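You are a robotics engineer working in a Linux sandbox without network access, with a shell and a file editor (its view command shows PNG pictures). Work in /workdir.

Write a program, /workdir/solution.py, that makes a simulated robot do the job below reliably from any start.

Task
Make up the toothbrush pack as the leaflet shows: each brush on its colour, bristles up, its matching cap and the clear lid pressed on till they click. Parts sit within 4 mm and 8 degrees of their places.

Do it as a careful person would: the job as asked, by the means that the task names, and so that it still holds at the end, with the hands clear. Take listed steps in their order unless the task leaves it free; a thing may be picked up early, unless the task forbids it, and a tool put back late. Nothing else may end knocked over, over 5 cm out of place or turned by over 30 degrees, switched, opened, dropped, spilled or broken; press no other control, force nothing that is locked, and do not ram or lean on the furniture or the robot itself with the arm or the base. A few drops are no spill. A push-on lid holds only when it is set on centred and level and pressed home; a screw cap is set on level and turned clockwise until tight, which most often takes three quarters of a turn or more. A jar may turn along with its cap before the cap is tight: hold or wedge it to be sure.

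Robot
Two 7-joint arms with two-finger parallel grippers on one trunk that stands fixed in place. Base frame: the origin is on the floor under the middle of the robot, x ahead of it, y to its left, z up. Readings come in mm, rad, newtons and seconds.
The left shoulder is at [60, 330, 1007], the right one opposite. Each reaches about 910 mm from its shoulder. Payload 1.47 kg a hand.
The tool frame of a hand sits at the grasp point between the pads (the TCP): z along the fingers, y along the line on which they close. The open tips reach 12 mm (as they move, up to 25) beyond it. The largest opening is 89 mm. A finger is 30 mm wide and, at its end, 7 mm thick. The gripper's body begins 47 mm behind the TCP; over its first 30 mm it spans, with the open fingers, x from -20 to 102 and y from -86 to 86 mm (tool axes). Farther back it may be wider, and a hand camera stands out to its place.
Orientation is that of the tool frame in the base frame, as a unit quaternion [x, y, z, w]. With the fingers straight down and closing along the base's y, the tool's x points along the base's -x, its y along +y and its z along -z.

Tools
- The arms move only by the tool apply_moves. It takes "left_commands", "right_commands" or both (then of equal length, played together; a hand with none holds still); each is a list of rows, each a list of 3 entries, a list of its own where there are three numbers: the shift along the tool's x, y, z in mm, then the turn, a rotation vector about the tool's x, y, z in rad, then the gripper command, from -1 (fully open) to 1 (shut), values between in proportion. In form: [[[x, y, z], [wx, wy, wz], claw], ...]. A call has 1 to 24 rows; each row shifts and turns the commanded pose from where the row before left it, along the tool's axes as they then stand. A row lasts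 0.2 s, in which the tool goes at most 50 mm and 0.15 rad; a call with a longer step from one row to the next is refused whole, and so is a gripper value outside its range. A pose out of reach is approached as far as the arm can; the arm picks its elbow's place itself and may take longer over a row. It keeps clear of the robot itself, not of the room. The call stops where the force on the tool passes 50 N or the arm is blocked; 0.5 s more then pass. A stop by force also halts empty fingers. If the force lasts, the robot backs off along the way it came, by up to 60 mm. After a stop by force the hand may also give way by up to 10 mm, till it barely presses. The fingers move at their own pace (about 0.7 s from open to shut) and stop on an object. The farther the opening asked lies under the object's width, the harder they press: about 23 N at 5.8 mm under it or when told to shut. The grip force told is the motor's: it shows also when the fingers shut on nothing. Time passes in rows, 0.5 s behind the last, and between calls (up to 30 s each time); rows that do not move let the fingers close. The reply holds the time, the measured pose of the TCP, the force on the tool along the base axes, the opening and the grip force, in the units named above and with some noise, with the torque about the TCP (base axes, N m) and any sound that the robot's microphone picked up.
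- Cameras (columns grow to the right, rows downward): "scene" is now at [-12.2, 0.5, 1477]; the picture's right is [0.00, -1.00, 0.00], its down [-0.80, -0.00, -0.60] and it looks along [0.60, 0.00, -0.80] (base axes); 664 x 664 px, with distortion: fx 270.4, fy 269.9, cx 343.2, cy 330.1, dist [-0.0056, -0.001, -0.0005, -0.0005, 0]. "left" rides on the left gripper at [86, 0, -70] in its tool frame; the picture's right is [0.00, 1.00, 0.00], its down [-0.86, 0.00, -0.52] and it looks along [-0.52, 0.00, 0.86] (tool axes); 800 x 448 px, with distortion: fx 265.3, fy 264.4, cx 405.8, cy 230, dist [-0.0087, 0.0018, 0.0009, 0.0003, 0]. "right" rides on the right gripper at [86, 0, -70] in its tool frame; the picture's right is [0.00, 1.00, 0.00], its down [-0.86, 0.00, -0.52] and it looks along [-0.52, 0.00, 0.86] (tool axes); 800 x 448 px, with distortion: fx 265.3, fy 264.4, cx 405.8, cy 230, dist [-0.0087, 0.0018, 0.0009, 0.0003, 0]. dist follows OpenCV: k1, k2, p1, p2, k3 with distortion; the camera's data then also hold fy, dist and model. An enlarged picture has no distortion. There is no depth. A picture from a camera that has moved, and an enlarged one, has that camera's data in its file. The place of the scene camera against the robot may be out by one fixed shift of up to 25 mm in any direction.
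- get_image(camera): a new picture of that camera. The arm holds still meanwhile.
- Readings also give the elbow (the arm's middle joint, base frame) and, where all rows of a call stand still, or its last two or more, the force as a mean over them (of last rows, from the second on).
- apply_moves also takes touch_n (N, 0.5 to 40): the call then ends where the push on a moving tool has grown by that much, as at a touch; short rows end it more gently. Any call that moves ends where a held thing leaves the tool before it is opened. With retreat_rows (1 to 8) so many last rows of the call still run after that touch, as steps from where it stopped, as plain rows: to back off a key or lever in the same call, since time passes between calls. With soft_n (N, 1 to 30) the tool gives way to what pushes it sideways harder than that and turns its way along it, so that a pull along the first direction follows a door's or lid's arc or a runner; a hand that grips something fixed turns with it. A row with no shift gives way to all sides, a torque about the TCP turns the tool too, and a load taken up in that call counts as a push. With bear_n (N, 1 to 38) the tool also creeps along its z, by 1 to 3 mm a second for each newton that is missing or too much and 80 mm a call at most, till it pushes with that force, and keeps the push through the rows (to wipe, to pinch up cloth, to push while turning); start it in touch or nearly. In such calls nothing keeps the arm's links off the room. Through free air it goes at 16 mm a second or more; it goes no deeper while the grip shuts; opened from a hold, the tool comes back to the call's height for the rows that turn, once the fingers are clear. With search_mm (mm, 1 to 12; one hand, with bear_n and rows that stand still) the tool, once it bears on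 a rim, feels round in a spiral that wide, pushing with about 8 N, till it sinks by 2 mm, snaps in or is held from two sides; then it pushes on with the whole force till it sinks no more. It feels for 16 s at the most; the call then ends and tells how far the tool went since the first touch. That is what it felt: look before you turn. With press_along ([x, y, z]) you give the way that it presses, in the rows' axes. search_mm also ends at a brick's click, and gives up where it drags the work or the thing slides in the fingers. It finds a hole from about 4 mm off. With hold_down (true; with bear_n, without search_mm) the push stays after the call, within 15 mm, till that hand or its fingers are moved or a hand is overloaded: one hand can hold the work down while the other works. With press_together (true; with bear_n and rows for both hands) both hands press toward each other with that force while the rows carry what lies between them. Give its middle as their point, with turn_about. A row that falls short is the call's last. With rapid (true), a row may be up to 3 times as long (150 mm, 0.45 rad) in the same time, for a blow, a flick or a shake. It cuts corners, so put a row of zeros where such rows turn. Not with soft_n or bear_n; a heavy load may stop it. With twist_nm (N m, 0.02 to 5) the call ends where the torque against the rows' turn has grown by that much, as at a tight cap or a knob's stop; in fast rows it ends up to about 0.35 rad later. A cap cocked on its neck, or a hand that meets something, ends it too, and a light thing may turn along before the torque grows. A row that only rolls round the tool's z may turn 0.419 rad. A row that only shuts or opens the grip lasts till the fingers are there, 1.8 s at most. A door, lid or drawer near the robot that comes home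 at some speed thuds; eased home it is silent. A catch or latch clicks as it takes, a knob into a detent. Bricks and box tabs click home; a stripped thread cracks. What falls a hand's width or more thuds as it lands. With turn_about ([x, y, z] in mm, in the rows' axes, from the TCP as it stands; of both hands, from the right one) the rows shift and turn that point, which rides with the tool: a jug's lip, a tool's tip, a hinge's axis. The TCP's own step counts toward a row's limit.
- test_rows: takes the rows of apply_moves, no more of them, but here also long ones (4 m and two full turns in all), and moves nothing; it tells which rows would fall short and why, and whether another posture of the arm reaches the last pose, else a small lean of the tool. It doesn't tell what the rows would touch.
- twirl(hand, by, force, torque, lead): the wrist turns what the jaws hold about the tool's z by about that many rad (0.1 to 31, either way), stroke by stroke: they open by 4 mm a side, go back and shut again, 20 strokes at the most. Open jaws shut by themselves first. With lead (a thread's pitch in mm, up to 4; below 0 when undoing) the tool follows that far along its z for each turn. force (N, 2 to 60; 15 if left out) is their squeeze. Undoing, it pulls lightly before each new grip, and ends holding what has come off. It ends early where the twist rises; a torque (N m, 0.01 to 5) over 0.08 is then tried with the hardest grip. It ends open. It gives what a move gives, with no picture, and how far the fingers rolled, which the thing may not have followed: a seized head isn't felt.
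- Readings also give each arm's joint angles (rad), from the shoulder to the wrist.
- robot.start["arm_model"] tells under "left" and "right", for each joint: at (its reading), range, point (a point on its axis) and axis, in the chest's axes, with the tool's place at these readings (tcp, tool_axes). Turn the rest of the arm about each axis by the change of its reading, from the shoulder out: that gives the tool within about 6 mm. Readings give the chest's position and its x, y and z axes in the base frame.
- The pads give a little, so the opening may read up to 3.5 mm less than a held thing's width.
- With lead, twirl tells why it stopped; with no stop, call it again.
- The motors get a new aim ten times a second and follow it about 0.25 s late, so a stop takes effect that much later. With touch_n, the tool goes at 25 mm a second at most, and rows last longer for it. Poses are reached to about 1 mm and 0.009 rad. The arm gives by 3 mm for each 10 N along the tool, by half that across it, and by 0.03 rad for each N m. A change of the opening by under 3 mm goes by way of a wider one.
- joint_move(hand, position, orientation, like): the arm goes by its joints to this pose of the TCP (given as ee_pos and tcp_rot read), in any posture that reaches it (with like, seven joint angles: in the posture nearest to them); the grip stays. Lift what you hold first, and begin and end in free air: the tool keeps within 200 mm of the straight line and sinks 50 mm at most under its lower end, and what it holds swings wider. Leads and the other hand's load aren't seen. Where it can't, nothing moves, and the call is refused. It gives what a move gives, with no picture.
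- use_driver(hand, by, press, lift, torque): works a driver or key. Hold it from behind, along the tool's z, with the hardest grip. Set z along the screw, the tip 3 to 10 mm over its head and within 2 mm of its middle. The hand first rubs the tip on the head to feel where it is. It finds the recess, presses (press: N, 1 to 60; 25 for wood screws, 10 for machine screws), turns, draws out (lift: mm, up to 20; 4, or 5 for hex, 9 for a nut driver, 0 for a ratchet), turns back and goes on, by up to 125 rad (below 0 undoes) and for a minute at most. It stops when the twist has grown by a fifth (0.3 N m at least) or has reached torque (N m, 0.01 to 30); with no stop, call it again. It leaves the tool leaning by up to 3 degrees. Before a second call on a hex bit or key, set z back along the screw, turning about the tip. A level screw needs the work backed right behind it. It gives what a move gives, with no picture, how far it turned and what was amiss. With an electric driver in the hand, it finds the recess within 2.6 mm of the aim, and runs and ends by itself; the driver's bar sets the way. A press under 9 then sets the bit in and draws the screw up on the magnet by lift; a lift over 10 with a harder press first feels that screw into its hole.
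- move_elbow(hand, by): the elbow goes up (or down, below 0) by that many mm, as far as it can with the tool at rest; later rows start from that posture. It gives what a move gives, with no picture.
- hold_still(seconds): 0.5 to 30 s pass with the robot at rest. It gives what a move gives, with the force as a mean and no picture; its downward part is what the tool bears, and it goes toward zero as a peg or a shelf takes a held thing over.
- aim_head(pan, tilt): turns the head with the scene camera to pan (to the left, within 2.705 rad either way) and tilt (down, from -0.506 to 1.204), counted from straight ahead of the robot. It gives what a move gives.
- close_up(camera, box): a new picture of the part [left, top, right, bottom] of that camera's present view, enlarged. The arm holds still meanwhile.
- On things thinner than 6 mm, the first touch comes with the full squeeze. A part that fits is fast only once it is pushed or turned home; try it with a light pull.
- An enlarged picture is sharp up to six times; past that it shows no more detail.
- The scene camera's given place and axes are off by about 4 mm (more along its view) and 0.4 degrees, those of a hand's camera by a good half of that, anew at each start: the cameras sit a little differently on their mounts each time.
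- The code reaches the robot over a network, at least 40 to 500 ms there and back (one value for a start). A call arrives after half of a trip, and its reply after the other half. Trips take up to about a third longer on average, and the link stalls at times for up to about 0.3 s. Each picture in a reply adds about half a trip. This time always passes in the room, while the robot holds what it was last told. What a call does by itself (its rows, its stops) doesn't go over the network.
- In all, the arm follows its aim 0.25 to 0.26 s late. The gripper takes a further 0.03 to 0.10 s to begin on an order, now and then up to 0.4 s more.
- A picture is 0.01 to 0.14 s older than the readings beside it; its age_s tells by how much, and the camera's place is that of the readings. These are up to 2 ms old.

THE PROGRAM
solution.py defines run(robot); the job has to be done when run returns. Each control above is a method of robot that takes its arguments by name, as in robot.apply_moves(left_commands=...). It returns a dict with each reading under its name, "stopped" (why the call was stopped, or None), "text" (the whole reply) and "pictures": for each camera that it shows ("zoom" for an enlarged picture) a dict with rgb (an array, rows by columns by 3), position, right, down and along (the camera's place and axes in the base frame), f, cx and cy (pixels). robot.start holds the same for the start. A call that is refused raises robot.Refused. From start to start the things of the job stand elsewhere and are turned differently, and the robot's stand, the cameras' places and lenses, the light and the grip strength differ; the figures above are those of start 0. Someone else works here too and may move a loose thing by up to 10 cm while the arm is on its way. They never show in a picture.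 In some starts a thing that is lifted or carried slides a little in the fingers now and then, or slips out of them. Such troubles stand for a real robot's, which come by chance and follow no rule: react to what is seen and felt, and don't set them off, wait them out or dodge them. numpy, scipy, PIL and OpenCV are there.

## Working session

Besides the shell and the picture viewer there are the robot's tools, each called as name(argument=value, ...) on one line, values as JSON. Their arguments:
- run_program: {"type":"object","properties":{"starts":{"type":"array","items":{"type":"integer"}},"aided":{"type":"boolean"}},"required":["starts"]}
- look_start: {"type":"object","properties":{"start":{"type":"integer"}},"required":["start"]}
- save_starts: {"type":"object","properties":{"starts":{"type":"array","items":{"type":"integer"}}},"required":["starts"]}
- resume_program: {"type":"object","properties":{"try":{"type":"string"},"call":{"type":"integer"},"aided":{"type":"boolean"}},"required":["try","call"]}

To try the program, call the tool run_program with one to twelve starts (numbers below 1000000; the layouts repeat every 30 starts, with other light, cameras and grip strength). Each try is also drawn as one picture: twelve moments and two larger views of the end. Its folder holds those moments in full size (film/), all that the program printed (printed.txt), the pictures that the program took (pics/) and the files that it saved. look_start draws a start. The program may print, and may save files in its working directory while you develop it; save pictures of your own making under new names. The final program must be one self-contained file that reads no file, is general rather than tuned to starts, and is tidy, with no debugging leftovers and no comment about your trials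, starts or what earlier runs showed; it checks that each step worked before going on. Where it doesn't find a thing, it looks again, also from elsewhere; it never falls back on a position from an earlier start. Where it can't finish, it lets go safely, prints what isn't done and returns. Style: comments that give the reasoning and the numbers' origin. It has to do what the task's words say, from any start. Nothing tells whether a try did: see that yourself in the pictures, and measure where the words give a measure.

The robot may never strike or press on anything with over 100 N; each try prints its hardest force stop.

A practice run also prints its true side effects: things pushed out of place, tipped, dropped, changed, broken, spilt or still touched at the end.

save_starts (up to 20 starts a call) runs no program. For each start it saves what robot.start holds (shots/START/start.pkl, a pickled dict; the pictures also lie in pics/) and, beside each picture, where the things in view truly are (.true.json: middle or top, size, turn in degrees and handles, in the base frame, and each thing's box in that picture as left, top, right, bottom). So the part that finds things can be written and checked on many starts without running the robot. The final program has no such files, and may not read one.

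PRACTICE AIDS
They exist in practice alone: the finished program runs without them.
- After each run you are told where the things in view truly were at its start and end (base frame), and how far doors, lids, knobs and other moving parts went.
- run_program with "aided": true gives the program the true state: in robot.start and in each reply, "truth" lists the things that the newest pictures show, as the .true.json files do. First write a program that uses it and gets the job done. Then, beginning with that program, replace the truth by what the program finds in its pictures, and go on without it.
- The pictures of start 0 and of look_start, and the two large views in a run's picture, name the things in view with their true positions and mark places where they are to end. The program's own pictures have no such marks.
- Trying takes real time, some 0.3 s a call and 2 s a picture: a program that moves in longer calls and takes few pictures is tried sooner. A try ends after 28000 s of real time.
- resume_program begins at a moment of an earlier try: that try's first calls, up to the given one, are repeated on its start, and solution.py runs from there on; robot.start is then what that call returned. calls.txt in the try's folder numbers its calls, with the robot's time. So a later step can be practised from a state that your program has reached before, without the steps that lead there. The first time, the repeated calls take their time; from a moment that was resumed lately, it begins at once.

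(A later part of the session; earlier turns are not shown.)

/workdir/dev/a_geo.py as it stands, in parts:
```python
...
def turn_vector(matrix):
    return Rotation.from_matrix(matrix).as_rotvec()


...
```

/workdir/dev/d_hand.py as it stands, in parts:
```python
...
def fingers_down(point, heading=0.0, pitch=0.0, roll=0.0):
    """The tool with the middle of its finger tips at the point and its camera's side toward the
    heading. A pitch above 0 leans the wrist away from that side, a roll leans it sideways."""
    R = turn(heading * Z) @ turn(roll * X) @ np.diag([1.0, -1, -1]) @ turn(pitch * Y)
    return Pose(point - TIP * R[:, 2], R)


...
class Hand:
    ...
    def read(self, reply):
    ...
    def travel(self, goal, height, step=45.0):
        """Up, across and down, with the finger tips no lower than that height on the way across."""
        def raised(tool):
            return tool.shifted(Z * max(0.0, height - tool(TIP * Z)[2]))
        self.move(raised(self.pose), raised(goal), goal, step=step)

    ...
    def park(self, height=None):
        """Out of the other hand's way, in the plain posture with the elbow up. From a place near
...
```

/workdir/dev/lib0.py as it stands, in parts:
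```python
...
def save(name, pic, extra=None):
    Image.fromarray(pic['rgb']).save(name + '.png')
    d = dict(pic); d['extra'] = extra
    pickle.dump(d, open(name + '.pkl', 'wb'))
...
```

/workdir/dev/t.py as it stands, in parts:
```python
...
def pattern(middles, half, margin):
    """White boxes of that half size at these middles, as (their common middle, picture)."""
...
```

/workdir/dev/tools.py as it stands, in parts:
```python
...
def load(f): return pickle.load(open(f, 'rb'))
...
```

```bash
cd /workdir && ls runs | tail; ls runs/020_start10 | head -150 | tr '\n' ' '; echo; cut -c1-200 runs/020_start10/printed.txt | head -230
```

```text
019_start12
019_start13
019_start14
019_start15
019_start16
019_start17
019_start18
019_start19
020_start10
020_start11
001_l_survey.pkl 002_r_survey.pkl 003_l_measure_base.pkl 004_l_measure_base.pkl 005_r_calibrate_camera.pkl 006_r_calibrate_camera.pkl 007_r_calibrate_camera.pkl 008_r_calibrate_camera.pkl 009_r_measure_base.pkl 010_l_calibrate_camera.pkl 011_l_calibrate_camera.pkl 012_l_calibrate_camera.pkl 013_l_calibrate_camera.pkl 014_l_measure_base.pkl 015_l_measure_brush.pkl 016_l_measure_brush.pkl 017_l_lay_brush.pkl 018_l_measure_base.pkl 019_l_measure_brush.pkl 020_l_measure_brush.pkl 021_l_lay_brush.pkl 022_l_measure_base.pkl 023_l_measure_brush.pkl 024_l_measure_brush.pkl 025_l_lay_brush.pkl 026_l_measure_base.pkl 027_l_measure_brush.pkl 028_l_measure_brush.pkl 029_l_lay_brush.pkl 030_l_measure_base.pkl 031_r_measure_cap.pkl 032_r_measure_cap.pkl 033_r_fit_cap.pkl 034_r_fit_cap.pkl 035_l_measure_base.pkl 036_r_measure_cap.pkl 037_r_measure_cap.pkl 038_r_fit_cap.pkl 039_r_fit_cap.pkl 040_l_measure_base.pkl 041_l_measure_brush.pkl 042_l_measure_brush.pkl 043_l_lay_brush.pkl 044_l_measure_base.pkl 045_r_measure_cap.pkl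 046_r_measure_cap.pkl 047_r_fit_cap.pkl 048_r_fit_cap.pkl 049_l_measure_base.pkl 050_l_measure_brush.pkl 051_l_measure_brush.pkl 052_l_lay_brush.pkl 053_l_measure_base.pkl 054_l_measure_brush.pkl 055_l_measure_brush.pkl 056_l_lay_brush.pkl 057_l_measure_base.pkl 058_l_measure_base.pkl 059_l_measure_brush.pkl 060_l_measure_brush.pkl 061_l_lay_brush.pkl 062_l_measure_base.pkl 063_l_measure_brush.pkl 064_l_measure_brush.pkl 065_l_lay_brush.pkl 066_l_measure_base.pkl 067_l_measure_brush.pkl 068_l_measure_brush.pkl 069_l_lay_brush.pkl 070_l_measure_base.pkl 071_r_measure_cap.pkl 072_r_measure_cap.pkl 073_r_fit_cap.pkl 074_r_fit_cap.pkl 075_l_measure_base.pkl 076_r_survey.pkl 077_r_survey.pkl 078_r_survey.pkl 079_r_measure_lid.pkl 080_r_measure_lid.pkl 081_l_measure_base.pkl calls.txt film film.png pics printed.txt solution.py state0002.st state0008.st state0019.st state0035.st state0048.st state0064.st state0080.st state0096.st state0112.st state0137.st state0165.st state0184.st state0209.st state0232.st state0252.st state0261.st state0277.st state0293.st state0309.st state0334.st 
== first_look [] c2 t=4.2
  spot base ['v1', 'v2'] [([712.0, 72.0], -136, 0.62)]
  fit measure_base base v3 s=0.92 d=[ 1.44  2.27 -1.03  0.03 -0.01  1.19] at [712.4   69.65 742.97] -135.3 
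  fit inspect green brush v3 s=0.07 d=[ 2.57  4.54  0.02 -0.   -0.11  0.87] at [725.74  54.65 757.28] -134.4 [-0.11, 0.27]
  fit inspect orange brush v3 s=0.07 d=[ 2.33  2.89  0.01 -0.   -0.11  0.63] at [746.56  33.95 757.28] -134.7 [-0.16, 0.36]
== slide_base [] c10 t=20.2
  ! c13 apply_moves stopped in row 12 (left hand): the force on the tool changed by as much as was asked; the commanded pose now lies on the row's line, as far along as the tool got []
  touch slide_base c13 short=9.6 err=[-0.53  0.67 -9.63  0.11  0.04  0.03] gap=24.2 F=[-0.2, 0.6, 0.9]
  fit measure_base base v4 s=1.00 d=[-0.33  4.97 -0.95  0.01  0.06 -0.26] at [646.83  83.03 743.05] -90.3 
  fit inspect blue brush v4 s=0.07 d=[ 3.01 -5.22  0.02  0.   -0.13 -1.09] at [595.11  81.76 757.37] -91.4 [-0.07, 0.17]
  fit inspect orange brush v4 s=0.07 d=[ 2.66  4.71  0.02 -0.   -0.13  1.15] at [698.04  81.64 757.37] -89.1 [-0.07, 0.19]
== feel_floor [] c22 t=54.8
  ! c24 apply_moves stopped in row 12 (left hand): the force on the tool changed by as much as was asked; the commanded pose now lies on the row's line, as far along as the tool got []
  touch feel_floor c24 short=12.7 err=[  0.53  -0.02 -12.75  -0.08  -0.24   0.23] gap=0.2 F=[0.3, -0.8, 0.2]
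== calibrate_camera [] c24 t=61.7
  cal [ 1.55  0.49  2.51  0.12  0.1  -0.06] [642.66  82.93 743.89] -89.71 [0.07 0.22 0.09 0.2 ]
  fit measure_base base v9 s=0.93 d=[-0.22  0.32 -0.14  0.02  0.04 -0.05] at [642.98  83.14 743.66] -89.8 
  fit inspect blue brush v9 s=0.06 d=[ 2.11 -4.97  0.02  0.   -0.14 -1.06] at [591.51  82.33 757.97] -90.8 [-0.06, 0.19]
  fit inspect pink brush v9 s=0.07 d=[ 3.19 -6.37  0.01  0.   -0.14 -1.71] at [621.12  81.36 757.97] -91.5 [-0.05, 0.33]
  fit inspect green brush v9 s=0.07 d=[ 2.96  6.33  0.01 -0.   -0.14  1.57] at [664.81  81.77 757.97] -88.2 [-0.07, 0.28]
  fit inspect orange brush v9 s=0.07 d=[ 2.5   4.84  0.02 -0.   -0.15  1.14] at [694.32  82.35 757.97] -88.6 [-0.1, 0.11]
== calibrate_camera [] c37 t=91.0
  cal [ 3.58  0.98 -0.12  0.33  0.09  0.01] [642.91  82.49 743.77] -90.16 [0.09 0.07 0.11 0.08]
  fit measure_base base v14 s=0.99 d=[ 0.07 -0.03 -0.33  0.    0.01 -0.06] at [642.88  82.42 743.47] -90.2 
  fit inspect blue brush v14 s=0.06 d=[ 2.8  -5.33  0.02  0.   -0.12 -1.09] at [591.04  81.32 757.78] -91.3 [-0.07, 0.17]
  fit inspect green brush v14 s=0.06 d=[ 2.78  6.21  0.01 -0.   -0.11  1.42] at [664.59  81.06 757.78] -88.8 [-0.08, 0.28]
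  fit inspect orange brush v14 s=0.07 d=[ 2.77  4.56  0.02 -0.   -0.14  1.16] at [693.93  80.95 757.78] -89.1 [-0.09, 0.2]
== lay_brush ['blue'] c50 t=122.1
  spot blue brush ['v1'] [([714.0, 369.0], -90, 0.95), ([715.0, 394.0], 89, 0.41)]
  fit measure_brush blue brush v15 s=0.73 d=[ 5.34 -5.32 -1.4   0.    0.49 -1.52] at [708.68 363.66 758.4 ] -91.5 [0.96, 0.86]
  move measure_brush c53 err=[-1.09 -1.5  -2.22  0.33  0.01  0.23]
  fit measure_brush blue brush v16 s=0.71 d=[-0.09  0.01  0.17  0.02 -0.32 -0.01] at [708.69 363.75 758.57] -91.5 [0.95, 0.86]
  touch pick c56 short=0.6 err=[ 0.89  0.62 -0.5   0.25  0.1  -0.3 ] gap=29.7 F=[-0.1, 0.7, -0.4]
  fit lay_brush base v17 s=0.94 d=[-0.19  0.12  0.21  0.05  0.02 -0.03] at [643.    82.61 743.68] -90.3 
  fit lay_brush blue brush v17 s=0.64 d=[-1.77  0.99 -2.53  0.    0.53 -0.17] at [597.6   85.8  771.88] -90.8 [0.92, 0.0]
  move lay_brush c61 err=[ 0.17  0.6   0.39 -0.16 -0.13  0.23]
  ! c62 apply_moves stopped in row 9 (left hand): the force on the tool changed by as much as was asked; the commanded pose now lies on the row's line, as far along as the tool got []
  touch lay_brush c62 short=0.6 err=[-0.82 -1.1  -0.73 -0.16 -0.13  0.23] gap=12.0 F=[1.3, 0.2, 0.5]
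  fit measure_base base v18 s=0.97 d=[ 0.49  0.9  -0.14 -0.01 -0.01 -0.35] at [643.89  82.11 743.66] -90.6 
  fit inspect blue brush v18 s=0.58 d=[-0.62  0.41 -0.2  -0.02 -1.17  0.22] at [597.83  84.71 757.76] -90.4 [0.96, 0.83]
  fit inspect orange brush v18 s=0.06 d=[ 2.48  4.6   0.02 -0.   -0.13  1.12] at [694.98  80.6  757.97] -89.5 [-0.08, 0.2]
== lay_brush ['pink'] c66 t=151.3
  spot pink brush ['v1'] [([612.0, 369.0], -90, 0.87), ([616.0, 398.0], 88, 0.46)]
  fit measure_brush pink brush v19 s=0.95 d=[ 2.8  -3.31 -1.43  0.02  0.49 -1.42] at [608.69 366.2  758.37] -91.4 [0.97, 0.89]
  fit measure_brush pink brush v20 s=0.84 d=[-0.02  0.05  0.63  0.03 -0.18  0.01] at [608.74 366.22 759.  ] -91.4 [0.95, 0.84]
  touch pick c72 short=-1.0 err=[-1.77  0.69  0.73  0.24  0.1  -0.02] gap=29.4 F=[-0.6, -0.3, 0.6]
  fit lay_brush base v21 s=0.95 d=[-0.13  0.55  0.07  0.03  0.01 -0.01] at [644.45  82.24 743.73] -90.6 
  fit lay_brush pink brush v21 s=0.58 d=[-0.78  0.8  -1.48 -0.    0.87 -0.21] at [629.33  82.4  773.32] -90.6 [0.83, 0.0]
  move lay_brush c77 err=[-0.81 -0.25  0.19  0.05  0.29 -0.2 ]
  ! c78 apply_moves stopped in row 7 (left hand): the force on the tool changed by as much as was asked; the commanded pose now lies on the row's line, as far along as the tool got []
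  touch lay_brush c78 short=3.3 err=[ 0.52 -0.66 -3.28  0.05  0.29 -0.2 ] gap=12.0 F=[0.3, -0.3, 0.3]
  move measure_base c81 err=[-1.44 -1.56  1.52  0.19  0.09  0.39]
  fit measure_base base v22 s=0.92 d=[ 0.39  1.43 -0.17  0.01 -0.02 -0.14] at [645.88  81.83 743.63] -90.7 
  fit inspect blue brush v22 s=0.51 d=[-0.3   0.48 -0.19 -0.01 -0.18 -0.02] at [599.88  84.23 757.74] -90.8 [0.95, 0.87]
  fit inspect pink brush v22 s=0.67 d=[ 0.61  0.2  -0.12  0.    1.78  0.1 ] at [630.59  82.92 757.81] -90.6 [0.95, 0.89]
  fit inspect orange brush v22 s=0.06 d=[ 2.03  4.63  0.01 -0.   -0.13  1.17] at [697.    80.63 757.94] -89.6 [-0.06, 0.19]
== lay_brush ['green'] c82 t=180.4
  spot green brush ['v1'] [([764.0, 365.0], -90, 0.97), ([762.0, 399.0], -94, 0.39)]
  fit measure_brush green brush v23 s=0.71 d=[ 2.43 -5.32 -1.34  0.01  0.34 -1.46] at [758.68 362.57 758.46] -91.5 [0.97, 0.87]
  fit measure_brush green brush v24 s=0.70 d=[-0.02  0.04  0.09  0.01 -0.16  0.02] at [758.71 362.59 758.55] -91.4 [0.96, 0.84]
  touch pick c88 short=-1.3 err=[-0.35  0.94  1.27  0.07 -0.05  0.03] gap=29.7 F=[0.1, 0.0, 0.2]
  fit lay_brush base v25 s=0.88 d=[-0.07  0.04  0.18 -0.   -0.    0.01] at [645.92  81.9  743.81] -90.7 
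  fit lay_brush green brush v25 s=0.74 d=[-1.52  0.86 -5.34  0.    1.32 -0.07] at [662.79  84.03 770.32] -91.2 [0.91, 0.0]
  move lay_brush c93 err=[ 0.25 -0.36  0.21  0.22 -0.28 -0.15]
  touch lay_brush c94 short=0.5 err=[ 0.15  0.65 -0.51  0.06 -0.28 -0.16] gap=11.9 F=[0.0, -0.1, 0.1]
  fit measure_base base v26 s=0.92 d=[ 0.06 -0.18 -0.28 -0.   -0.02 -0.04] at [645.74  81.84 743.52] -90.8 
  fit inspect blue brush v26 s=0.56 d=[-0.47  0.42 -0.21 -0.01 -0.65  0.08] at [599.69  84.43 757.61] -90.7 [0.95, 0.86]
  fit inspect pink brush v26 s=0.51 d=[ 0.3   0.2  -0.13  0.01  0.54  0.19] at [630.47  83.24 757.69] -90.6 [0.95, 0.88]
  fit inspect green brush v26 s=0.40 d=[ 1.67  0.28 -0.21  0.01  0.82  0.14] at [661.52  81.46 757.61] -90.6 [0.94, 0.91]
  fit inspect orange brush v26 s=0.06 d=[ 2.37  4.68  0.02 -0.   -0.13  1.14] at [696.91  80.28 757.83] -89.6 [-0.09, 0.19]
== lay_brush ['orange'] c98 t=210.3
  spot orange brush ['v1'] [([664.0, 369.0], -91, 0.96), ([666.0, 397.0], 90, 0.39)]
  move measure_brush c99 err=[-2.02  0.11  1.58 -0.09  0.26  0.14]
  fit measure_brush orange brush v27 s=0.97 d=[ 4.23 -5.08 -1.2  -0.    0.4  -0.73] at [658.77 364.85 758.6 ] -91.5 [0.96, 0.85]
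  fit measure_brush orange brush v28 s=0.90 d=[-0.02  0.01  0.03 -0.   -0.2   0.04] at [658.78 364.88 758.63] -91.4 [0.95, 0.86]
  touch pick c104 short=0.4 err=[ 0.    0.7  -0.42  0.24 -0.06 -0.12] gap=29.6 F=[0.4, -0.6, 0.0]
  fit lay_brush base v29 s=0.77 d=[-0.18  0.53  0.21 -0.03 -0.03 -0.03] at [646.28  82.01 743.73] -90.8 
  fit lay_brush orange brush v29 s=0.71 d=[-1.29  1.07 -2.37 -0.    1.08 -0.15] at [693.74  84.27 773.79] -91.1 [0.93, 0.0]
  move lay_brush c109 err=[-0.33 -0.07  0.01 -0.04 -0.13  0.09]
  ! c110 apply_moves stopped in row 9 (left hand): the force on the tool changed by as much as was asked; the commanded pose now lies on the row's line, as far along as the tool got []
  touch lay_brush c110 short=2.3 err=[ 0.66  0.52 -2.29  0.13  0.35  0.1 ] gap=11.9 F=[0.6, -0.1, 0.0]
  fit measure_base base v30 s=0.90 d=[ 0.18 -0.19 -0.05 -0.01 -0.   -0.12] at [646.09  81.84 743.75] -90.9 
  fit inspect blue brush v30 s=0.55 d=[-0.35  0.53 -0.19 -0.01 -0.4   0.1 ] at [600.15  84.43 757.85] -90.8 [0.96, 0.86]
  fit inspect pink brush v30 s=0.63 d=[ 0.57  0.16 -0.16 -0.    1.4   0.11] at [630.76  83.02 757.89] -90.8 [0.94, 0.89]
  fit inspect green brush v30 s=0.36 d=[ 1.84  0.24 -0.32  0.    1.09  0.25] at [661.82  81.25 757.72] -90.7 [0.94, 0.91]
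  fit inspect orange brush v30 s=0.43 d=[ 0.97 -0.01 -0.15  0.    0.41  0.09] at [692.57  81.61 757.89] -90.8 [0.92, 0.88]
== fit_cap ['blue'] c114 t=241.8
  spot blue cap ['v2'] [([656.0, -117.0], 88, 0.98)]
  fit measure_cap blue cap v31 s=0.88 d=[-0.26  2.99  1.78 -0.01 -0.02  1.98] at [ 658.84 -116.66  755.58] -89.6 
  fit measure_cap blue cap v32 s=0.95 d=[ 0.52 -0.02 -1.55  0.04 -0.01 -0.08] at [ 658.82 -117.19  754.03] -89.6 
  touch pick c126 short=-0.8 err=[-1.07 -1.29  0.55 -0.3  -0.02  0.16] gap=35.5 F=[-0.9, -0.1, 0.4]
  fit fit_cap base v33 s=0.76 d=[-0.08  2.19  0.04  0.03 -0.    0.48] at [648.28  81.88 743.79] -90.4 
  fit fit_cap blue brush v33 s=0.53 d=[-0.24  0.43  0.    0.    0.    0.12] at [602.22  83.98 758.09] -90.3 [0.0, 0.88]
  fit fit_cap blue cap v34 s=0.67 d=[-0.58  0.65 -0.09 -0.   -3.83 -0.13] at [597.97 -37.22 764.75] -91.2 
  move fit_cap c132 err=[-0.05  1.5  -0.06  0.06 -0.1  -0.24]
  touch fit_cap c133 short=0.7 err=[-0.87 -1.26 -0.12  0.07  0.3   0.41] gap=16.7 F=[0.4, -0.4, 0.6]
  ! c134 apply_moves stopped in row 14 (right hand): the force on the tool changed by as much as was asked; the commanded pose now lies on the row's line, as far along as the tool got ['heard: snap']
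  touch fit_cap c134 short=3.4 err=[-3.2   1.59 -1.62  0.06 -0.26 -0.24] gap=16.5 F=[1.2, 2.3, 0.7]
  move fit_cap c137 err=[ 2.69 -2.14  6.06  0.45 -0.08  0.26]
  move park c138 err=[-0.3  -2.3  -1.8   0.16  0.32 -0.24]
  fit measure_base base v35 s=0.87 d=[-0.55  2.02 -0.11  0.   -0.01  0.2 ] at [650.3   82.42 743.69] -90.2 
  fit inspect blue brush v35 s=0.63 d=[ 0.97 -0.14 -0.14 -0.01 -0.87  0.2 ] at [603.66  83.17 758.46] -90.0 [0.94, 0.1]
  fit inspect pink brush v35 s=0.63 d=[ 0.57  0.17 -0.14  0.    1.51  0.15] at [634.97  83.42 757.85] -90.1 [0.95, 0.91]
  fit inspect green brush v35 s=0.39 d=[ 1.66  0.25 -0.21  0.    0.86  0.13] at [666.05  82.2  757.78] -90.1 [0.95, 0.91]
  fit inspect orange brush v35 s=0.46 d=[ 1.21 -0.07 -0.15  0.01  1.39  0.26] at [696.73  82.52 757.84] -90.0 [0.93, 0.9]
== fit_cap ['pink'] c142 t=303.0
  spot pink cap ['v2'] [([757.0, -116.0], 91, 0.98), ([640.0, 16.0], 14, 0.54)]
  fit measure_cap pink cap v36 s=0.90 d=[-0.13  1.83  3.95 -0.05 -0.01 -0.63] at [ 758.5  -115.98  757.75] -89.7 
  fit measure_cap pink cap v37 s=0.94 d=[ 1.49  0.23 -3.54 -0.04  0.01 -0.55] at [ 758.74 -117.47  754.21] -90.3 
  touch pick c154 short=-0.8 err=[-0.97  0.66  0.62  0.12 -0.26  0.26] gap=35.4 F=[0.8, -0.4, 0.6]
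  fit fit_cap base v38 s=0.74 d=[-0.55  1.06  0.07  0.01 -0.01  0.45] at [651.36  82.97 743.76] -89.8 
  fit fit_cap pink brush v38 s=0.52 d=[ 0.31  0.23  0.   -0.    0.    0.2 ] at [636.09  84.1  758.06] -89.6 [0.0, 0.87]
  fit fit_cap pink cap v39 s=0.70 d=[-1.56  0.56  2.05 -0.01  4.93 -0.09] at [634.92 -37.2  767.6 ] -90.6 
  move fit_cap c160 err=[ 0.52  0.33  0.06  0.38 -0.17 -0.13]
  touch fit_cap c161 short=-0.1 err=[ 0.12 -0.7  -0.43 -0.11  0.32 -0.1 ] gap=16.8 F=[-0.3, 0.0, 0.0]
  ! c162 apply_moves stopped in row 13 (right hand): the force on the tool changed by as much as was asked; the commanded pose now lies on the row's line, as far along as the tool got ['heard: snap']
  touch fit_cap c162 short=4.7 err=[-4.43  0.88 -1.68 -0.03 -0.1  -0.09] gap=16.8 F=[0.7, 0.5, -0.7]
  move fit_cap c165 err=[ 2.6  -1.53  8.4   0.16 -0.16 -0.02]
  fit measure_base base v40 s=0.84 d=[ 0.04  0.83 -0.24 -0.   -0.01 -0.18] at [652.19  82.92 743.56] -90.0 
  fit inspect blue brush v40 s=0.58 d=[ 1.68  0.56 -0.12 -0.01 -1.02 -2.33] at [606.26  82.75 758.27] -92.3 [0.94, 0.12]
  fit inspect pink brush v40 s=0.58 d=[ 1.22 -0.04 -0.05  0.    0.48  0.14] at [636.65  83.21 758.39] -89.8 [0.93, 0.22]
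  fit inspect green brush v40 s=0.39 d=[ 1.61  0.19 -0.19  0.    0.97  0.2 ] at [667.88  82.82 757.67] -89.8 [0.95, 0.91]
  fit inspect orange brush v40 s=0.38 d=[ 0.99 -0.12 -0.14  0.01  0.37  0.03] at [698.57  83.45 757.72] -90.0 [0.93, 0.88]
== lay_brush ['blue'] c170 t=365.3
  fit measure_brush blue brush v41 s=0.55 d=[ 0.4   0.2  -4.55  0.01  4.31 -0.27] at [606.44  82.73 753.7 ] -92.6 [0.92, 0.06]
  fit measure_brush blue brush v42 s=0.62 d=[-0.28  0.04  2.86  0.01 -2.67  0.08] at [606.48  82.55 756.57] -92.5 [0.9, -0.01]
  ! c176 apply_moves stopped in row 8 (left hand): the force on the tool changed by as much as was asked; the commanded pose now lies on the row's line, as far along as the tool got []
  touch pick c176 short=2.6 err=[-0.4   1.19 -2.72 -0.03 -0.05 -0.09] gap=19.8 F=[0.2, 0.7, -0.3]
  fit lay_brush base v43 s=0.71 d=[ 0.19  0.78  0.09  0.05 -0.01 -0.08] at [652.97  82.74 743.65] -90.1 
  fit lay_brush blue brush v43 s=0.70 d=[-1.21  0.76 -1.33 -0.01  0.48  0.12] at [606.13  85.37 772.81] -89.9 [0.94, 0.0]
  move lay_brush c181 err=[-0.91  0.41 -0.98 -0.07  0.24 -0.07]
  ! c182 apply_moves stopped in row 9 (left hand): the force on the tool changed by as much as was asked; the commanded pose now lies on the row's line, as far along as the tool got []
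  touch lay_brush c182 short=2.4 err=[-0.07 -1.   -2.44 -0.07  0.24 -0.07] gap=11.9 F=[-0.4, 0.2, -0.1]
  fit measure_base base v44 s=0.84 d=[ 0.1   1.06 -0.08 -0.02 -0.02 -0.34] at [654.03  82.64 743.72] -90.4 
  fit inspect blue brush v44 s=0.61 d=[ 1.32  0.6  -0.13 -0.   -0.34  0.53] at [608.13  83.16 758.46] -89.9 [0.95, 0.09]
  fit inspect pink brush v44 s=0.55 d=[ 1.59  0.63 -0.02  0.    0.99  0.24] at [639.16  82.66 758.55] -90.2 [0.92, 0.21]
  fit inspect green brush v44 s=0.39 d=[ 1.87  0.25 -0.14  0.    2.11  0.34] at [669.78  82.16 757.88] -90.1 [0.94, 0.91]
  fit inspect orange brush v44 s=0.46 d=[ 1.26 -0.02 -0.26  0.    1.35  0.29] at [700.51  82.55 757.76] -90.1 [0.93, 0.89]
== fit_cap ['green'] c186 t=392.1
  spot green cap ['v2'] [([605.0, -118.0], 91, 0.98), ([658.0, -1.0], 6, 0.51)]
  fit measure_cap green cap v45 s=0.92 d=[-0.8   3.24  1.28 -0.01 -0.02 -0.29] at [ 608.61 -116.69  755.08] -89.6 
  fit measure_cap green cap v46 s=0.96 d=[ 0.54  0.03 -1.08  0.04  0.02 -0.05] at [ 608.65 -117.23  754.  ] -89.7 
  move pick c197 err=[ 0.74 -1.41 -3.1  -0.05 -0.42  0.23]
  touch pick c198 short=-2.1 err=[-0.72  0.69  2.01  0.16  0.07 -0.24] gap=35.5 F=[-0.1, 0.3, -0.1]
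  fit fit_cap base v47 s=0.68 d=[-0.29  1.02  0.08 -0.01 -0.01  0.41] at [655.05  82.92 743.8 ] -90.0 
  fit fit_cap green brush v47 s=0.50 d=[ 1.42  0.31  0.   -0.   -0.    0.19] at [670.86  83.   758.11] -89.8 [0.0, 0.87]
  fit fit_cap green cap v48 s=0.65 d=[-0.48  0.86  0.68 -0.01  3.31 -0.21] at [668.98 -37.71 765.51] -90.9 
  move fit_cap c204 err=[-0.16  1.03  0.58  0.02 -0.32 -0.38]
  touch fit_cap c205 short=1.1 err=[-0.84  1.26 -1.09  0.15 -0.   -0.04] gap=16.7 F=[-2.3, -0.4, -0.4]
  ! c206 apply_moves stopped in row 14 (right hand): the force on the tool changed by as much as was asked; the commanded pose now lies on the row's line, as far along as the tool got ['heard: snap']
  touch fit_cap c206 short=5.0 err=[-4.85  0.15 -1.39 -0.03  0.16  0.11] gap=16.6 F=[0.8, -0.4, -0.1]
  move fit_cap c209 err=[ 2.76 -1.51  6.58  0.07 -0.07 -0.09]
  move park c210 err=[-1.4  -1.3   1.9  -0.08 -0.08 -0.  ]
  fit measure_base base v49 s=0.80 d=[ 0.51  1.82  0.04 -0.01 -0.    0.27] at [656.87  82.41 743.84] -89.7 
  fit inspect blue brush v49 s=0.60 d=[ 1.55  0.46 -0.12 -0.01 -0.83  0.41] at [610.83  82.16 758.56] -89.3 [0.95, 0.11]
  fit inspect pink brush v49 s=0.59 d=[ 2.07  0.82 -0.06  0.   -0.03 -4.53] at [642.19  81.79 758.57] -94.3 [0.92, 0.25]
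  fit inspect green brush v49 s=0.40 d=[ 2.32 -0.42 -0.05  0.   -0.38  0.02] at [671.95  81.69 758.55] -89.7 [0.92, -0.01]
  fit inspect orange brush v49 s=0.51 d=[ 1.21  0.17 -0.23  0.    1.55  0.94] at [703.53  82.93 757.9 ] -88.8 [0.93, 0.87]
== lay_brush ['pink'] c214 t=454.4
  fit measure_brush pink brush v50 s=0.66 d=[ 0.56 -0.06 -6.34  0.01  5.69 -0.01] at [642.08  81.87 752.21] -94.3 [0.86, 0.21]
  fit measure_brush pink brush v51 s=0.62 d=[-0.63  0.06  4.37  0.01 -4.65  0.07] at [642.16  81.62 756.62] -94.2 [0.82, 0.05]
  ! c220 apply_moves stopped in row 8 (left hand): the force on the tool changed by as much as was asked; the commanded pose now lies on the row's line, as far along as the tool got []
  touch pick c220 short=3.8 err=[-0.09 -1.91 -4.    0.2  -0.22  0.16] gap=20.2 F=[-0.7, -0.2, 0.4]
  fit lay_brush base v52 s=0.76 d=[ 0.28  1.7   0.11  0.04  0.01 -0.18] at [658.57  82.14 743.95] -89.9 
  fit lay_brush pink brush v52 s=0.66 d=[ 2.38  1.01 -1.98 -0.01  1.62 -0.08] at [642.41  80.92 771.04] -90.1 [0.8, 0.0]
  move lay_brush c225 err=[ 0.27 -0.18  0.78  0.22  0.03  0.12]
  ! c226 apply_moves stopped in row 3 (left hand): the force on the tool changed by as much as was asked; the commanded pose now lies on the row's line, as far along as the tool got []
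  touch lay_brush c226 short=11.9 err=[  2.99   0.12 -11.52   0.14  -0.05   0.11] gap=12.0 F=[0.3, -0.8, 0.6]
Trouble: the pink brush did not go into its clips
== put_back [] c226 t=475.1
  ! c228 apply_moves stopped in row 11 (left hand): the force on the tool changed by as much as was asked; the commanded pose now lies on the row's line, as far along as the tool got []
  touch put_back c228 short=5.2 err=[-0.32 -0.34 -5.26  0.14 -0.    0.42] gap=12.0 F=[-0.2, -0.2, 0.6]
  fit measure_base base v53 s=0.73 d=[ 0.01  0.09 -0.26 -0.   -0.01 -0.01] at [658.66  82.13 743.54] -89.9 
  fit inspect blue brush v53 s=0.58 d=[ 1.79  0.62 -0.12 -0.   -0.82  0.53] at [612.78  81.8  758.25] -89.4 [0.95, 0.11]
  fit inspect pink brush v53 s=0.54 d=[ 1.5   0.91 -0.04  0.    0.31 -4.75] at [644.07  82.12 758.35] -94.7 [0.92, 0.24]
  fit inspect green brush v53 s=0.40 d=[ 2.86  0.47 -0.02  0.    0.58 -4.42] at [674.63  80.81 758.24] -94.4 [0.92, -0.0]
  fit inspect orange brush v53 s=0.58 d=[ 1.24  0.22 -0.18  0.    1.63  0.78] at [705.38  82.46 757.66] -89.1 [0.92, 0.88]
== lay_brush ['pink'] c234 t=491.8
  fit measure_brush pink brush v54 s=0.57 d=[ 0.48  0.16 -6.65  0.    5.36 -0.  ] at [644.19  82.34 751.69] -94.7 [0.84, 0.15]
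  fit measure_brush pink brush v55 s=0.61 d=[-0.69  0.08  5.19  0.01 -4.77  0.07] at [644.29  81.99 756.92] -94.6 [0.81, 0.04]
  ! c240 apply_moves stopped in row 7 (left hand): the force on the tool changed by as much as was asked; the commanded pose now lies on the row's line, as far along as the tool got []
  touch pick c240 short=5.0 err=[ 1.87 -0.35 -4.95 -0.02  0.19  0.31] gap=20.0 F=[0.3, -0.5, 0.0]
  fit lay_brush base v56 s=0.78 d=[-0.13  0.71  0.26  0.03  0.   -0.28] at [659.37  82.26 743.8 ] -90.2 
  fit lay_brush pink brush v56 s=0.47 d=[ 2.71  0.72 -1.24 -0.01  3.45 -0.18] at [643.15  81.59 772.8 ] -89.8 [0.77, 0.0]
  move lay_brush c245 err=[ 1.17 -1.02 -2.06  0.1  -0.3   0.06]
  ! c246 apply_moves stopped in row 3 (left hand): the force on the tool changed by as much as was asked; the commanded pose now lies on the row's line, as far along as the tool got []
  touch lay_brush c246 short=15.1 err=[  4.95  -1.12 -14.18   0.11  -0.47  -0.02] gap=11.8 F=[-1.2, -0.2, 0.4]
Trouble: the pink brush did not go into its clips
== put_back [] c246 t=512.4
  ! c248 apply_moves stopped in row 12 (left hand): the force on the tool changed by as much as was asked; the commanded pose now lies on the row's line, as far along as the tool got []
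  touch put_back c248 short=7.8 err=[ 2.14 -0.82 -7.72 -0.14  0.49 -0.01] gap=11.8 F=[1.3, -1.0, 0.5]
  move park c251 err=[ 0.37 -0.33 -2.9   0.31 -0.34 -0.01]
  fit measure_base base v57 s=0.74 d=[ 0.95  0.94 -0.24  0.   -0.02 -0.29] at [660.31  81.3  743.56] -90.5 
  fit inspect blue brush v57 s=0.61 d=[ 1.96  0.59 -0.1  -0.   -0.6   0.46] at [614.39  81.25 758.26] -90.0 [0.95, 0.12]
  fit inspect pink brush v57 s=0.54 d=[ 2.51  0.79 -0.03  0.    0.45 -3.73] at [645.59  80.44 758.28] -94.2 [0.92, 0.24]
  fit inspect green brush v57 s=0.37 d=[ 3.16  0.45 -0.01  0.01  0.71 -4.69] at [676.24  79.53 758.24] -95.2 [0.92, -0.01]
  fit inspect orange brush v57 s=0.58 d=[ 1.16  0.2  -0.22  0.    1.68  0.69] at [707.01  81.24 757.64] -89.8 [0.93, 0.89]
== slide_base [] c254 t=528.8
  move slide_base c255 err=[ 1.84  1.97  0.06  0.08  0.24 -0.01]
  ! c256 apply_moves stopped in row 13 (left hand): the force on the tool changed by as much as was asked; the commanded pose now lies on the row's line, as far along as the tool got []
  touch slide_base c256 short=9.0 err=[-0.49 -0.81 -9.14  0.08  0.24 -0.01] gap=10.7 F=[-0.6, -0.7, 0.6]
  fit measure_base base v58 s=0.74 d=[ 0.18  1.06 -0.19  0.01  0.01 -0.15] at [641.1   82.18 743.61] -90.5 
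  fit inspect blue brush v58 s=0.58 d=[ 2.15  0.63 -0.11 -0.01 -0.68  0.6 ] at [595.23  81.94 758.28] -89.9 [0.94, 0.12]
  fit inspect pink brush v58 s=0.53 d=[ 2.66  0.78 -0.01  0.    0.8  -3.73] at [626.37  81.16 758.33] -94.2 [0.92, 0.24]
  fit inspect green brush v58 s=0.40 d=[ 3.22  0.43 -0.    0.01  0.79 -4.68] at [657.01  80.34 758.28] -95.2 [0.92, -0.01]
  fit inspect orange brush v58 s=0.56 d=[ 0.98  0.08 -0.2   0.01  0.69  0.51] at [687.68  82.32 757.71] -90.0 [0.93, 0.87]
== lay_brush ['pink'] c263 t=546.9
  fit measure_brush pink brush v59 s=0.57 d=[ 0.29 -0.27 -5.66  0.    4.91  0.05] at [626.08  81.54 752.67] -94.2 [0.87, 0.18]
  fit measure_brush pink brush v60 s=0.56 d=[-0.61  0.05  4.18  0.01 -4.74  0.05] at [626.15  81.3  756.89] -94.1 [0.81, 0.04]
  touch pick c269 short=0.8 err=[-0.94 -0.71 -0.91 -0.2  -0.29 -0.25] gap=20.0 F=[0.6, -0.6, 0.6]
  fit lay_brush base v61 s=0.68 d=[ 0.39  1.01 -0.02  0.02  0.02 -0.01] at [642.11  81.78 743.59] -90.5 
  fit lay_brush pink brush v61 s=0.48 d=[-0.12  0.77 -6.96 -0.   12.35 -0.17] at [626.62  83.83 767.19] -90.6 [0.85, 0.28]
  move lay_brush c274 err=[-0.12 -0.2  -0.17 -0.16 -0.23  0.06]
  ! c275 apply_moves stopped in row 9 (left hand): the force on the tool changed by as much as was asked; the commanded pose now lies on the row's line, as far along as the tool got []
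  touch lay_brush c275 short=2.7 err=[ 1.14 -0.2  -2.45 -0.08  0.2   0.08] gap=12.2 F=[-0.4, 0.9, 0.4]
  fit measure_base base v62 s=0.76 d=[ 0.16  0.81 -0.26 -0.01 -0.01 -0.13] at [642.92  81.62 743.54] -90.6 
  fit inspect blue brush v62 s=0.59 d=[ 2.34  0.66 -0.1  -0.   -0.52  0.38] at [597.07  81.29 758.21] -90.2 [0.94, 0.1]
  fit inspect pink brush v62 s=0.58 d=[ 0.12  0.37  0.01  0.    1.46 -0.06] at [627.81  83.16 758.55] -90.7 [0.93, 0.26]
  fit inspect green brush v62 s=0.40 d=[ 3.26  0.49 -0.05  0.01 -0.05 -4.92] at [658.89  79.71 758.17] -95.6 [0.92, 0.02]
  fit inspect orange brush v62 s=0.56 d=[ 1.1   0.04 -0.24  0.01  1.29  0.16] at [689.47  81.51 757.61] -90.5 [0.93, 0.9]
== lay_brush ['blue'] c279 t=574.0
  fit measure_brush blue brush v63 s=0.54 d=[ 0.27 -0.22 -5.69  0.01  4.98 -0.2 ] at [596.85  81.54 752.52] -90.4 [0.91, 0.04]
  fit measure_brush blue brush v64 s=0.60 d=[-0.43  0.06  4.18  0.02 -3.82  0.11] at [596.91  81.22 756.72] -90.3 [0.89, -0.01]
  touch pick c285 short=-0.1 err=[-0.72  0.57  0.02 -0.14 -0.05 -0.02] gap=19.9 F=[0.0, 0.3, -0.7]
  fit lay_brush base v65 s=0.68 d=[ 0.03  0.62 -0.01  0.04 -0.01  0.06] at [643.54  81.59 743.53] -90.6 
  fit lay_brush blue brush v65 s=0.69 d=[-1.31  0.74 -2.33  0.   -0.73 -0.14] at [597.97  84.06 771.17] -90.5 [0.94, 0.0]
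  move lay_brush c290 err=[-0.59 -0.28 -0.34  0.07  0.21 -0.14]
  ! c291 apply_moves stopped in row 9 (left hand): the force on the tool changed by as much as was asked; the commanded pose now lies on the row's line, as far along as the tool got []
  touch lay_brush c291 short=0.1 err=[ 0.17 -0.49 -0.09 -0.09 -0.27 -0.16] gap=11.8 F=[-0.5, 0.9, 1.0]
  fit measure_base base v66 s=0.76 d=[-0.09  0.95 -0.29 -0.   -0.01 -0.07] at [644.5   81.66 743.51] -90.6 
```

```bash
cd /workdir && cat dev/ld.py dev/mk.sh dev/mont.py; cat dev/m8.py dev/m10.py; nproc; free -g
```

```text
import pickle, glob, sys, time
from PIL import Image
np.set_printoptions(precision=2, suppress=True, linewidth=170)
def six(p): return p.six() * [1, 1, 1, 57.3, 57.3, 57.3]
def ld(pattern, mount='kept'):
    f = sorted(glob.glob(pattern))[0]; d = pickle.load(open(f, 'rb'))
    R = d['told'][1]
    v = View(dict(rgb=cv2.imdecode(d['jpg'], 1)[..., ::-1], position=d['told'][0], right=R[:, 0], down=R[:, 1], along=R[:, 2], f=d['f'][0], fy=d['f'][1], cx=d['c'][0], cy=d['c'][1]), None if isinstance(mount, str) else mount)
    if isinstance(mount, str): v.camera = Pose(*d['cam'])
    v.blocks = d.get('blocks', ()); v.d = d; v.name = f
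    if 'tool' in d: v.tool = Pose(*d['tool'])
    return v
def draw(v, items, reach=1.0):
    im = v.rgb.copy()
    for shape, pose in items:
        for g in shape.edges(pose.inv()(v.camera.p)):
            for u in v.project(pose(g[0])): cv2.circle(im, tuple(np.round(u * 16).astype(int).tolist()), 20, (255, 255, 255), -1, cv2.LINE_AA, 4)
        for u in find_edges(v, pose, shape, reach)[1]: cv2.circle(im, tuple(np.round(u * 16).astype(int).tolist()), 14, (0, 0, 0), -1, cv2.LINE_AA, 4)
    cv2.putText(im, v.name[-34:], (3, 12), 0, 0.45, (255, 255, 0), 1)
    return im
def sheet(ims, cols=2, name='m1.png', width=1600):
    h = max(i.shape[0] for i in ims); w = max(i.shape[1] for i in ims)
    W = Image.new('RGB', (w * cols, h * ((len(ims) + cols - 1) // cols)))
    for n, i in enumerate(ims): W.paste(Image.fromarray(i), (n % cols * w, n // cols * h))
    if W.width > width: W = W.resize((width, W.height * width // W.width), Image.LANCZOS)
    W.save(name)
#!/bin/bash
# offline test: core + loader + test script
cd /workdir; cat dev/a_geo.py dev/b_view.py dev/c_model.py dev/d_hand.py $(ls dev/e_find.py dev/f_job.py 2>/dev/null) dev/ld.py $1 > dev/t.py; shift; python3 dev/t.py "$@"
import sys
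from PIL import Image, ImageDraw
out, cols = sys.argv[1], int(sys.argv[2]); fs = sys.argv[3:]
ims = [Image.open(f).convert('RGB') for f in fs]
w = max(i.width for i in ims); h = max(i.height for i in ims)
W = Image.new('RGB', (w * cols, h * ((len(ims) + cols - 1) // cols)))
for n, (i, f) in enumerate(zip(ims, fs)):
    ImageDraw.Draw(i).text((3, 3), f.split('/')[-1], fill=(255, 255, 0))
    W.paste(i, ((n % cols) * w, (n // cols) * h))
if W.width > 1600: W = W.resize((1600, W.height * 1600 // W.width), Image.LANCZOS)
W.save(out)
ims = []
H = Handle()
for n in ('012_start2/002', '012_start2/004', '012_start2/006', '014_start2/001'):
    v = ld(f'runs/{n}*.pkl')
    if n[-3:] in ('006', '008'): g = v.tool @ Pose([0, 0, 11.5], np.diag([1, -1, -1.]))
    elif n.startswith('014'): g = Pose.flat([661, -21, 795], np.radians(92))
    else: g = Pose.flat([733, -334, 794], 0)
    p, s = fit(H, g, [v], [5, 5, 8, .01, .01, .1], 6)
    print(n, six(g.inv() @ p), round(s, 2), v.camera.p - p.p)
    ims.append(draw(v, [(H, p)]))
bR = Pose.flat([645.3, -27, 743.95], -1.5207)
class Rim(Base):
    def __init__(s, k): s.k = k
    def edges(s, eye): return rectangle([0, 0, s.RIM - 0.5], s.HALF, 14, 4.0, "lighter", None)[s.k:s.k + 1]
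class Pat(Base):
    def edges(s, eye): return [g for g in Base.edges(s, eye) if g[3] != 'lighter']
for n in ('007_start2/011', '007_start2/015', '007_start2/019', '007_start2/023', '009_start2/003', '009_start2/008', '009_start2/016', '012_start2/001'):
    v = ld(f'runs/{n}*.pkl'); g = bR if n[:3] != '012' else Pose.flat([661, -21, 744], np.radians(-88))
    b, s = fit(Pat(), g, [v], [5, 5, .2, .001, .001, .05], 8); b2, s2 = fit(Base(), g, [v], [5, 5, .2, .001, .001, .05], 8)
    r = []
    for k in range(4):
        e = find_edges(v, b, Rim(k), 1.5); m = -edge_misses(v, b, e)
        r.append(f'{len(m)}/{e[3]} {np.median(m):.2f} ({m[0]:.1f},{m[-1]:.1f})' if len(m) else '-')
    print(n, six(b.inv() @ b2), round(s, 2), round(s2, 2), b.inv()(v.camera.p), r)
    if n[-3:] in ('023', '001'): ims.append(draw(v, [(Base(), b2)]))
sheet(ims, 2)
for run in ('020_start10', '020_start11'):
  for side in 'rl':
    fs = sorted(glob.glob(f'runs/{run}/*_{side}_calibrate*.pkl')); vs = [ld(f, None) for f in fs]
    d = ld(sorted(glob.glob(f'runs/{run}/*measure_base.pkl'))[3]).d['fits'][0]; g = Pose(d[3], d[4]); g = Pose.flat([*g.p[:2], 743.9], g.yaw)
    m, b, e = calibrate(BASE, g, vs); print(run, side, m * [1,1,1,57.3,57.3,57.3], b.p, np.degrees(b.yaw), np.array(e))
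    for v in vs:
        v.camera = v.told.nudged(m); p, s = fit(BASE, b, [v], [3, 3, 3, .02, .02, .05], 3)
        q = (b @ Pose([67, 0, 0])).inv() @ p @ Pose([67, 0, 0])
        print('    ', six(q), round(s, 2), 'cam-tool', six(v.tool.inv() @ v.told), 'tool', v.tool.p)
2
               total        used        free      shared  buff/cache   available
Mem:               3           0           3           0           0           3
Swap:              0           0           0
```

```bash
cd /workdir && cat > dev/v.py <<'EOF'
import sys, glob, pickle, cv2, numpy as np
from PIL import Image
# v.py out cols pattern...   : contact sheet of saved views
out, cols = sys.argv[1], int(sys.argv[2]); ims = []
for p in sys.argv[3:]:
    for f in sorted(glob.glob(p)):
        im = cv2.imdecode(pickle.load(open(f, 'rb'))['jpg'], 1)[..., ::-1].copy()
        cv2.putText(im, f[-40:], (3, 14), 0, 0.5, (255, 255, 0), 1); ims.append(im)
h = max(i.shape[0] for i in ims); w = max(i.shape[1] for i in ims)
W = Image.new('RGB', (w * cols, h * ((len(ims) + cols - 1) // cols)))
for n, i in enumerate(ims): W.paste(Image.fromarray(i), (n % cols * w, n // cols * h))
if W.width > 1600: W = W.resize((1600, W.height * 1600 // W.width), Image.LANCZOS)
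W.save(out)
EOF
python3 dev/v.py m1.png 2 'runs/020_start10/03[0345]*' 'runs/020_start10/04[79]*'; ls runs/020_start10/film | head -20
```

```text
00_0s.png
01_34s.png
02_71s.png
03_102s.png
04_135s.png
05_170s.png
06_247s.png
07_309s.png
08_385s.png
09_475s.png
10_660s.png
11_762s.png
```

View /workdir/m1.png

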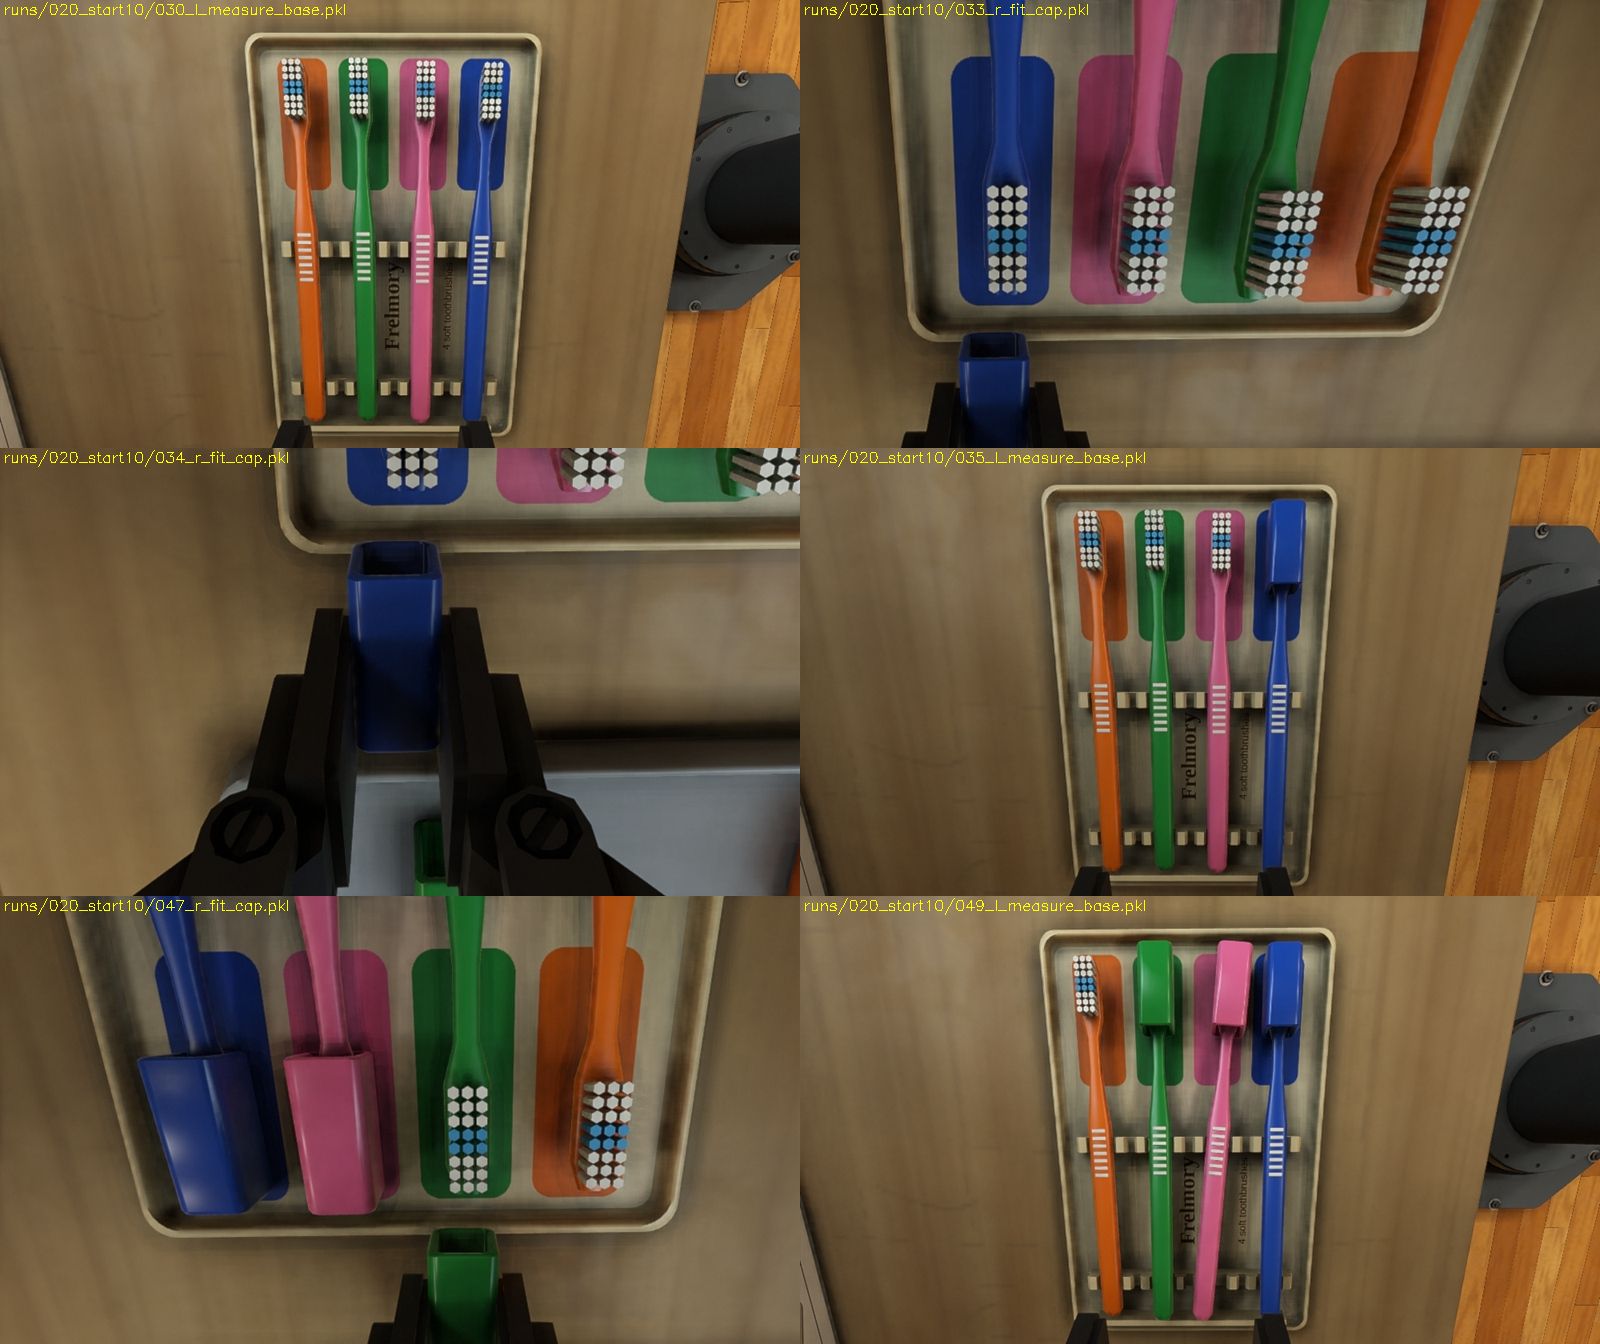

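```bash
cd /workdir && tail -3 runs/020_start10/printed.txt; tail -2 runs/020_start11/printed.txt; cat dev/a_geo.py dev/b_view.py dev/c_model.py dev/d_hand.py > solution.py; cat >> solution.py <<'EOF'

import json
def run(robot):
    L, R = Hand(robot, 'left'), Hand(robot, 'right')
    L.park(); R.park()
    h = R
    h.opening = 16
    h.travel(fingers_down(np.array([640, -30, 850.]), np.pi / 2, 0.0), 900)
    log = []
    cmd = np.zeros(3); p0 = h.pose.p.copy(); R0 = h.pose.R.copy()
    def go(tag, d, n, extra=2, **k):
        nonlocal cmd
        d = np.array(d, float)
        rows = [[((d / n) @ R0).tolist(), [0, 0, 0], 0.6]] * n + [[[0, 0, 0], [0, 0, 0], 0.6]] * extra
        rep = h.read(robot.apply_moves(right_commands=rows, **k)); cmd = cmd + d
        log.append((tag, rep['clock'], (h.pose.p - p0 - cmd).round(2).tolist(), np.degrees(turn_vector(h.pose.R @ R0.T)).round(2).tolist()))
    for i in range(6): go('still', [0, 0, 0], 1, 0)
    for i in range(3):
        rep = h.read(robot.hold_still(seconds=1)); log.append(('hold', rep['clock'], (h.pose.p - p0 - cmd).round(2).tolist(), 0))
    for i in range(8): go('y0.3', [0, 0.3, 0], 1, 1)
    for i in range(8): go('y1', [0, 1, 0], 1, 1)
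    for i in range(8): go('y3', [0, 3, 0], 2)
    for i in range(8): go('y-10', [0, -10, 0], 4)
    for i in range(8): go('t5', [0, 5, 0], 3, 0, touch_n=3)
    for i in range(8): go('z-3', [0, 0, -3], 2)
    for i in range(8): go('x+-1', [(-1) ** i, 0, 0], 1, 1)
    for i in range(8): go('x.5', [0.5, 0, 0], 1, 1)
    for i in range(6): go('y+-20', [0, 20 * (-1) ** i, 0], 4)
    open('log.txt', 'w').write('\n'.join(map(str, log)))
EOF
```

```text
  move park c369 err=[-1.18  1.81  1.5   0.16 -0.   -0.  ]
The pack is made up.
calls 370 pictures 81 clock 761.6 real 559
Not done: the blue brush, the green cap, the orange cap, the lid
calls 271 pictures 59 clock 573.7 real 404
```

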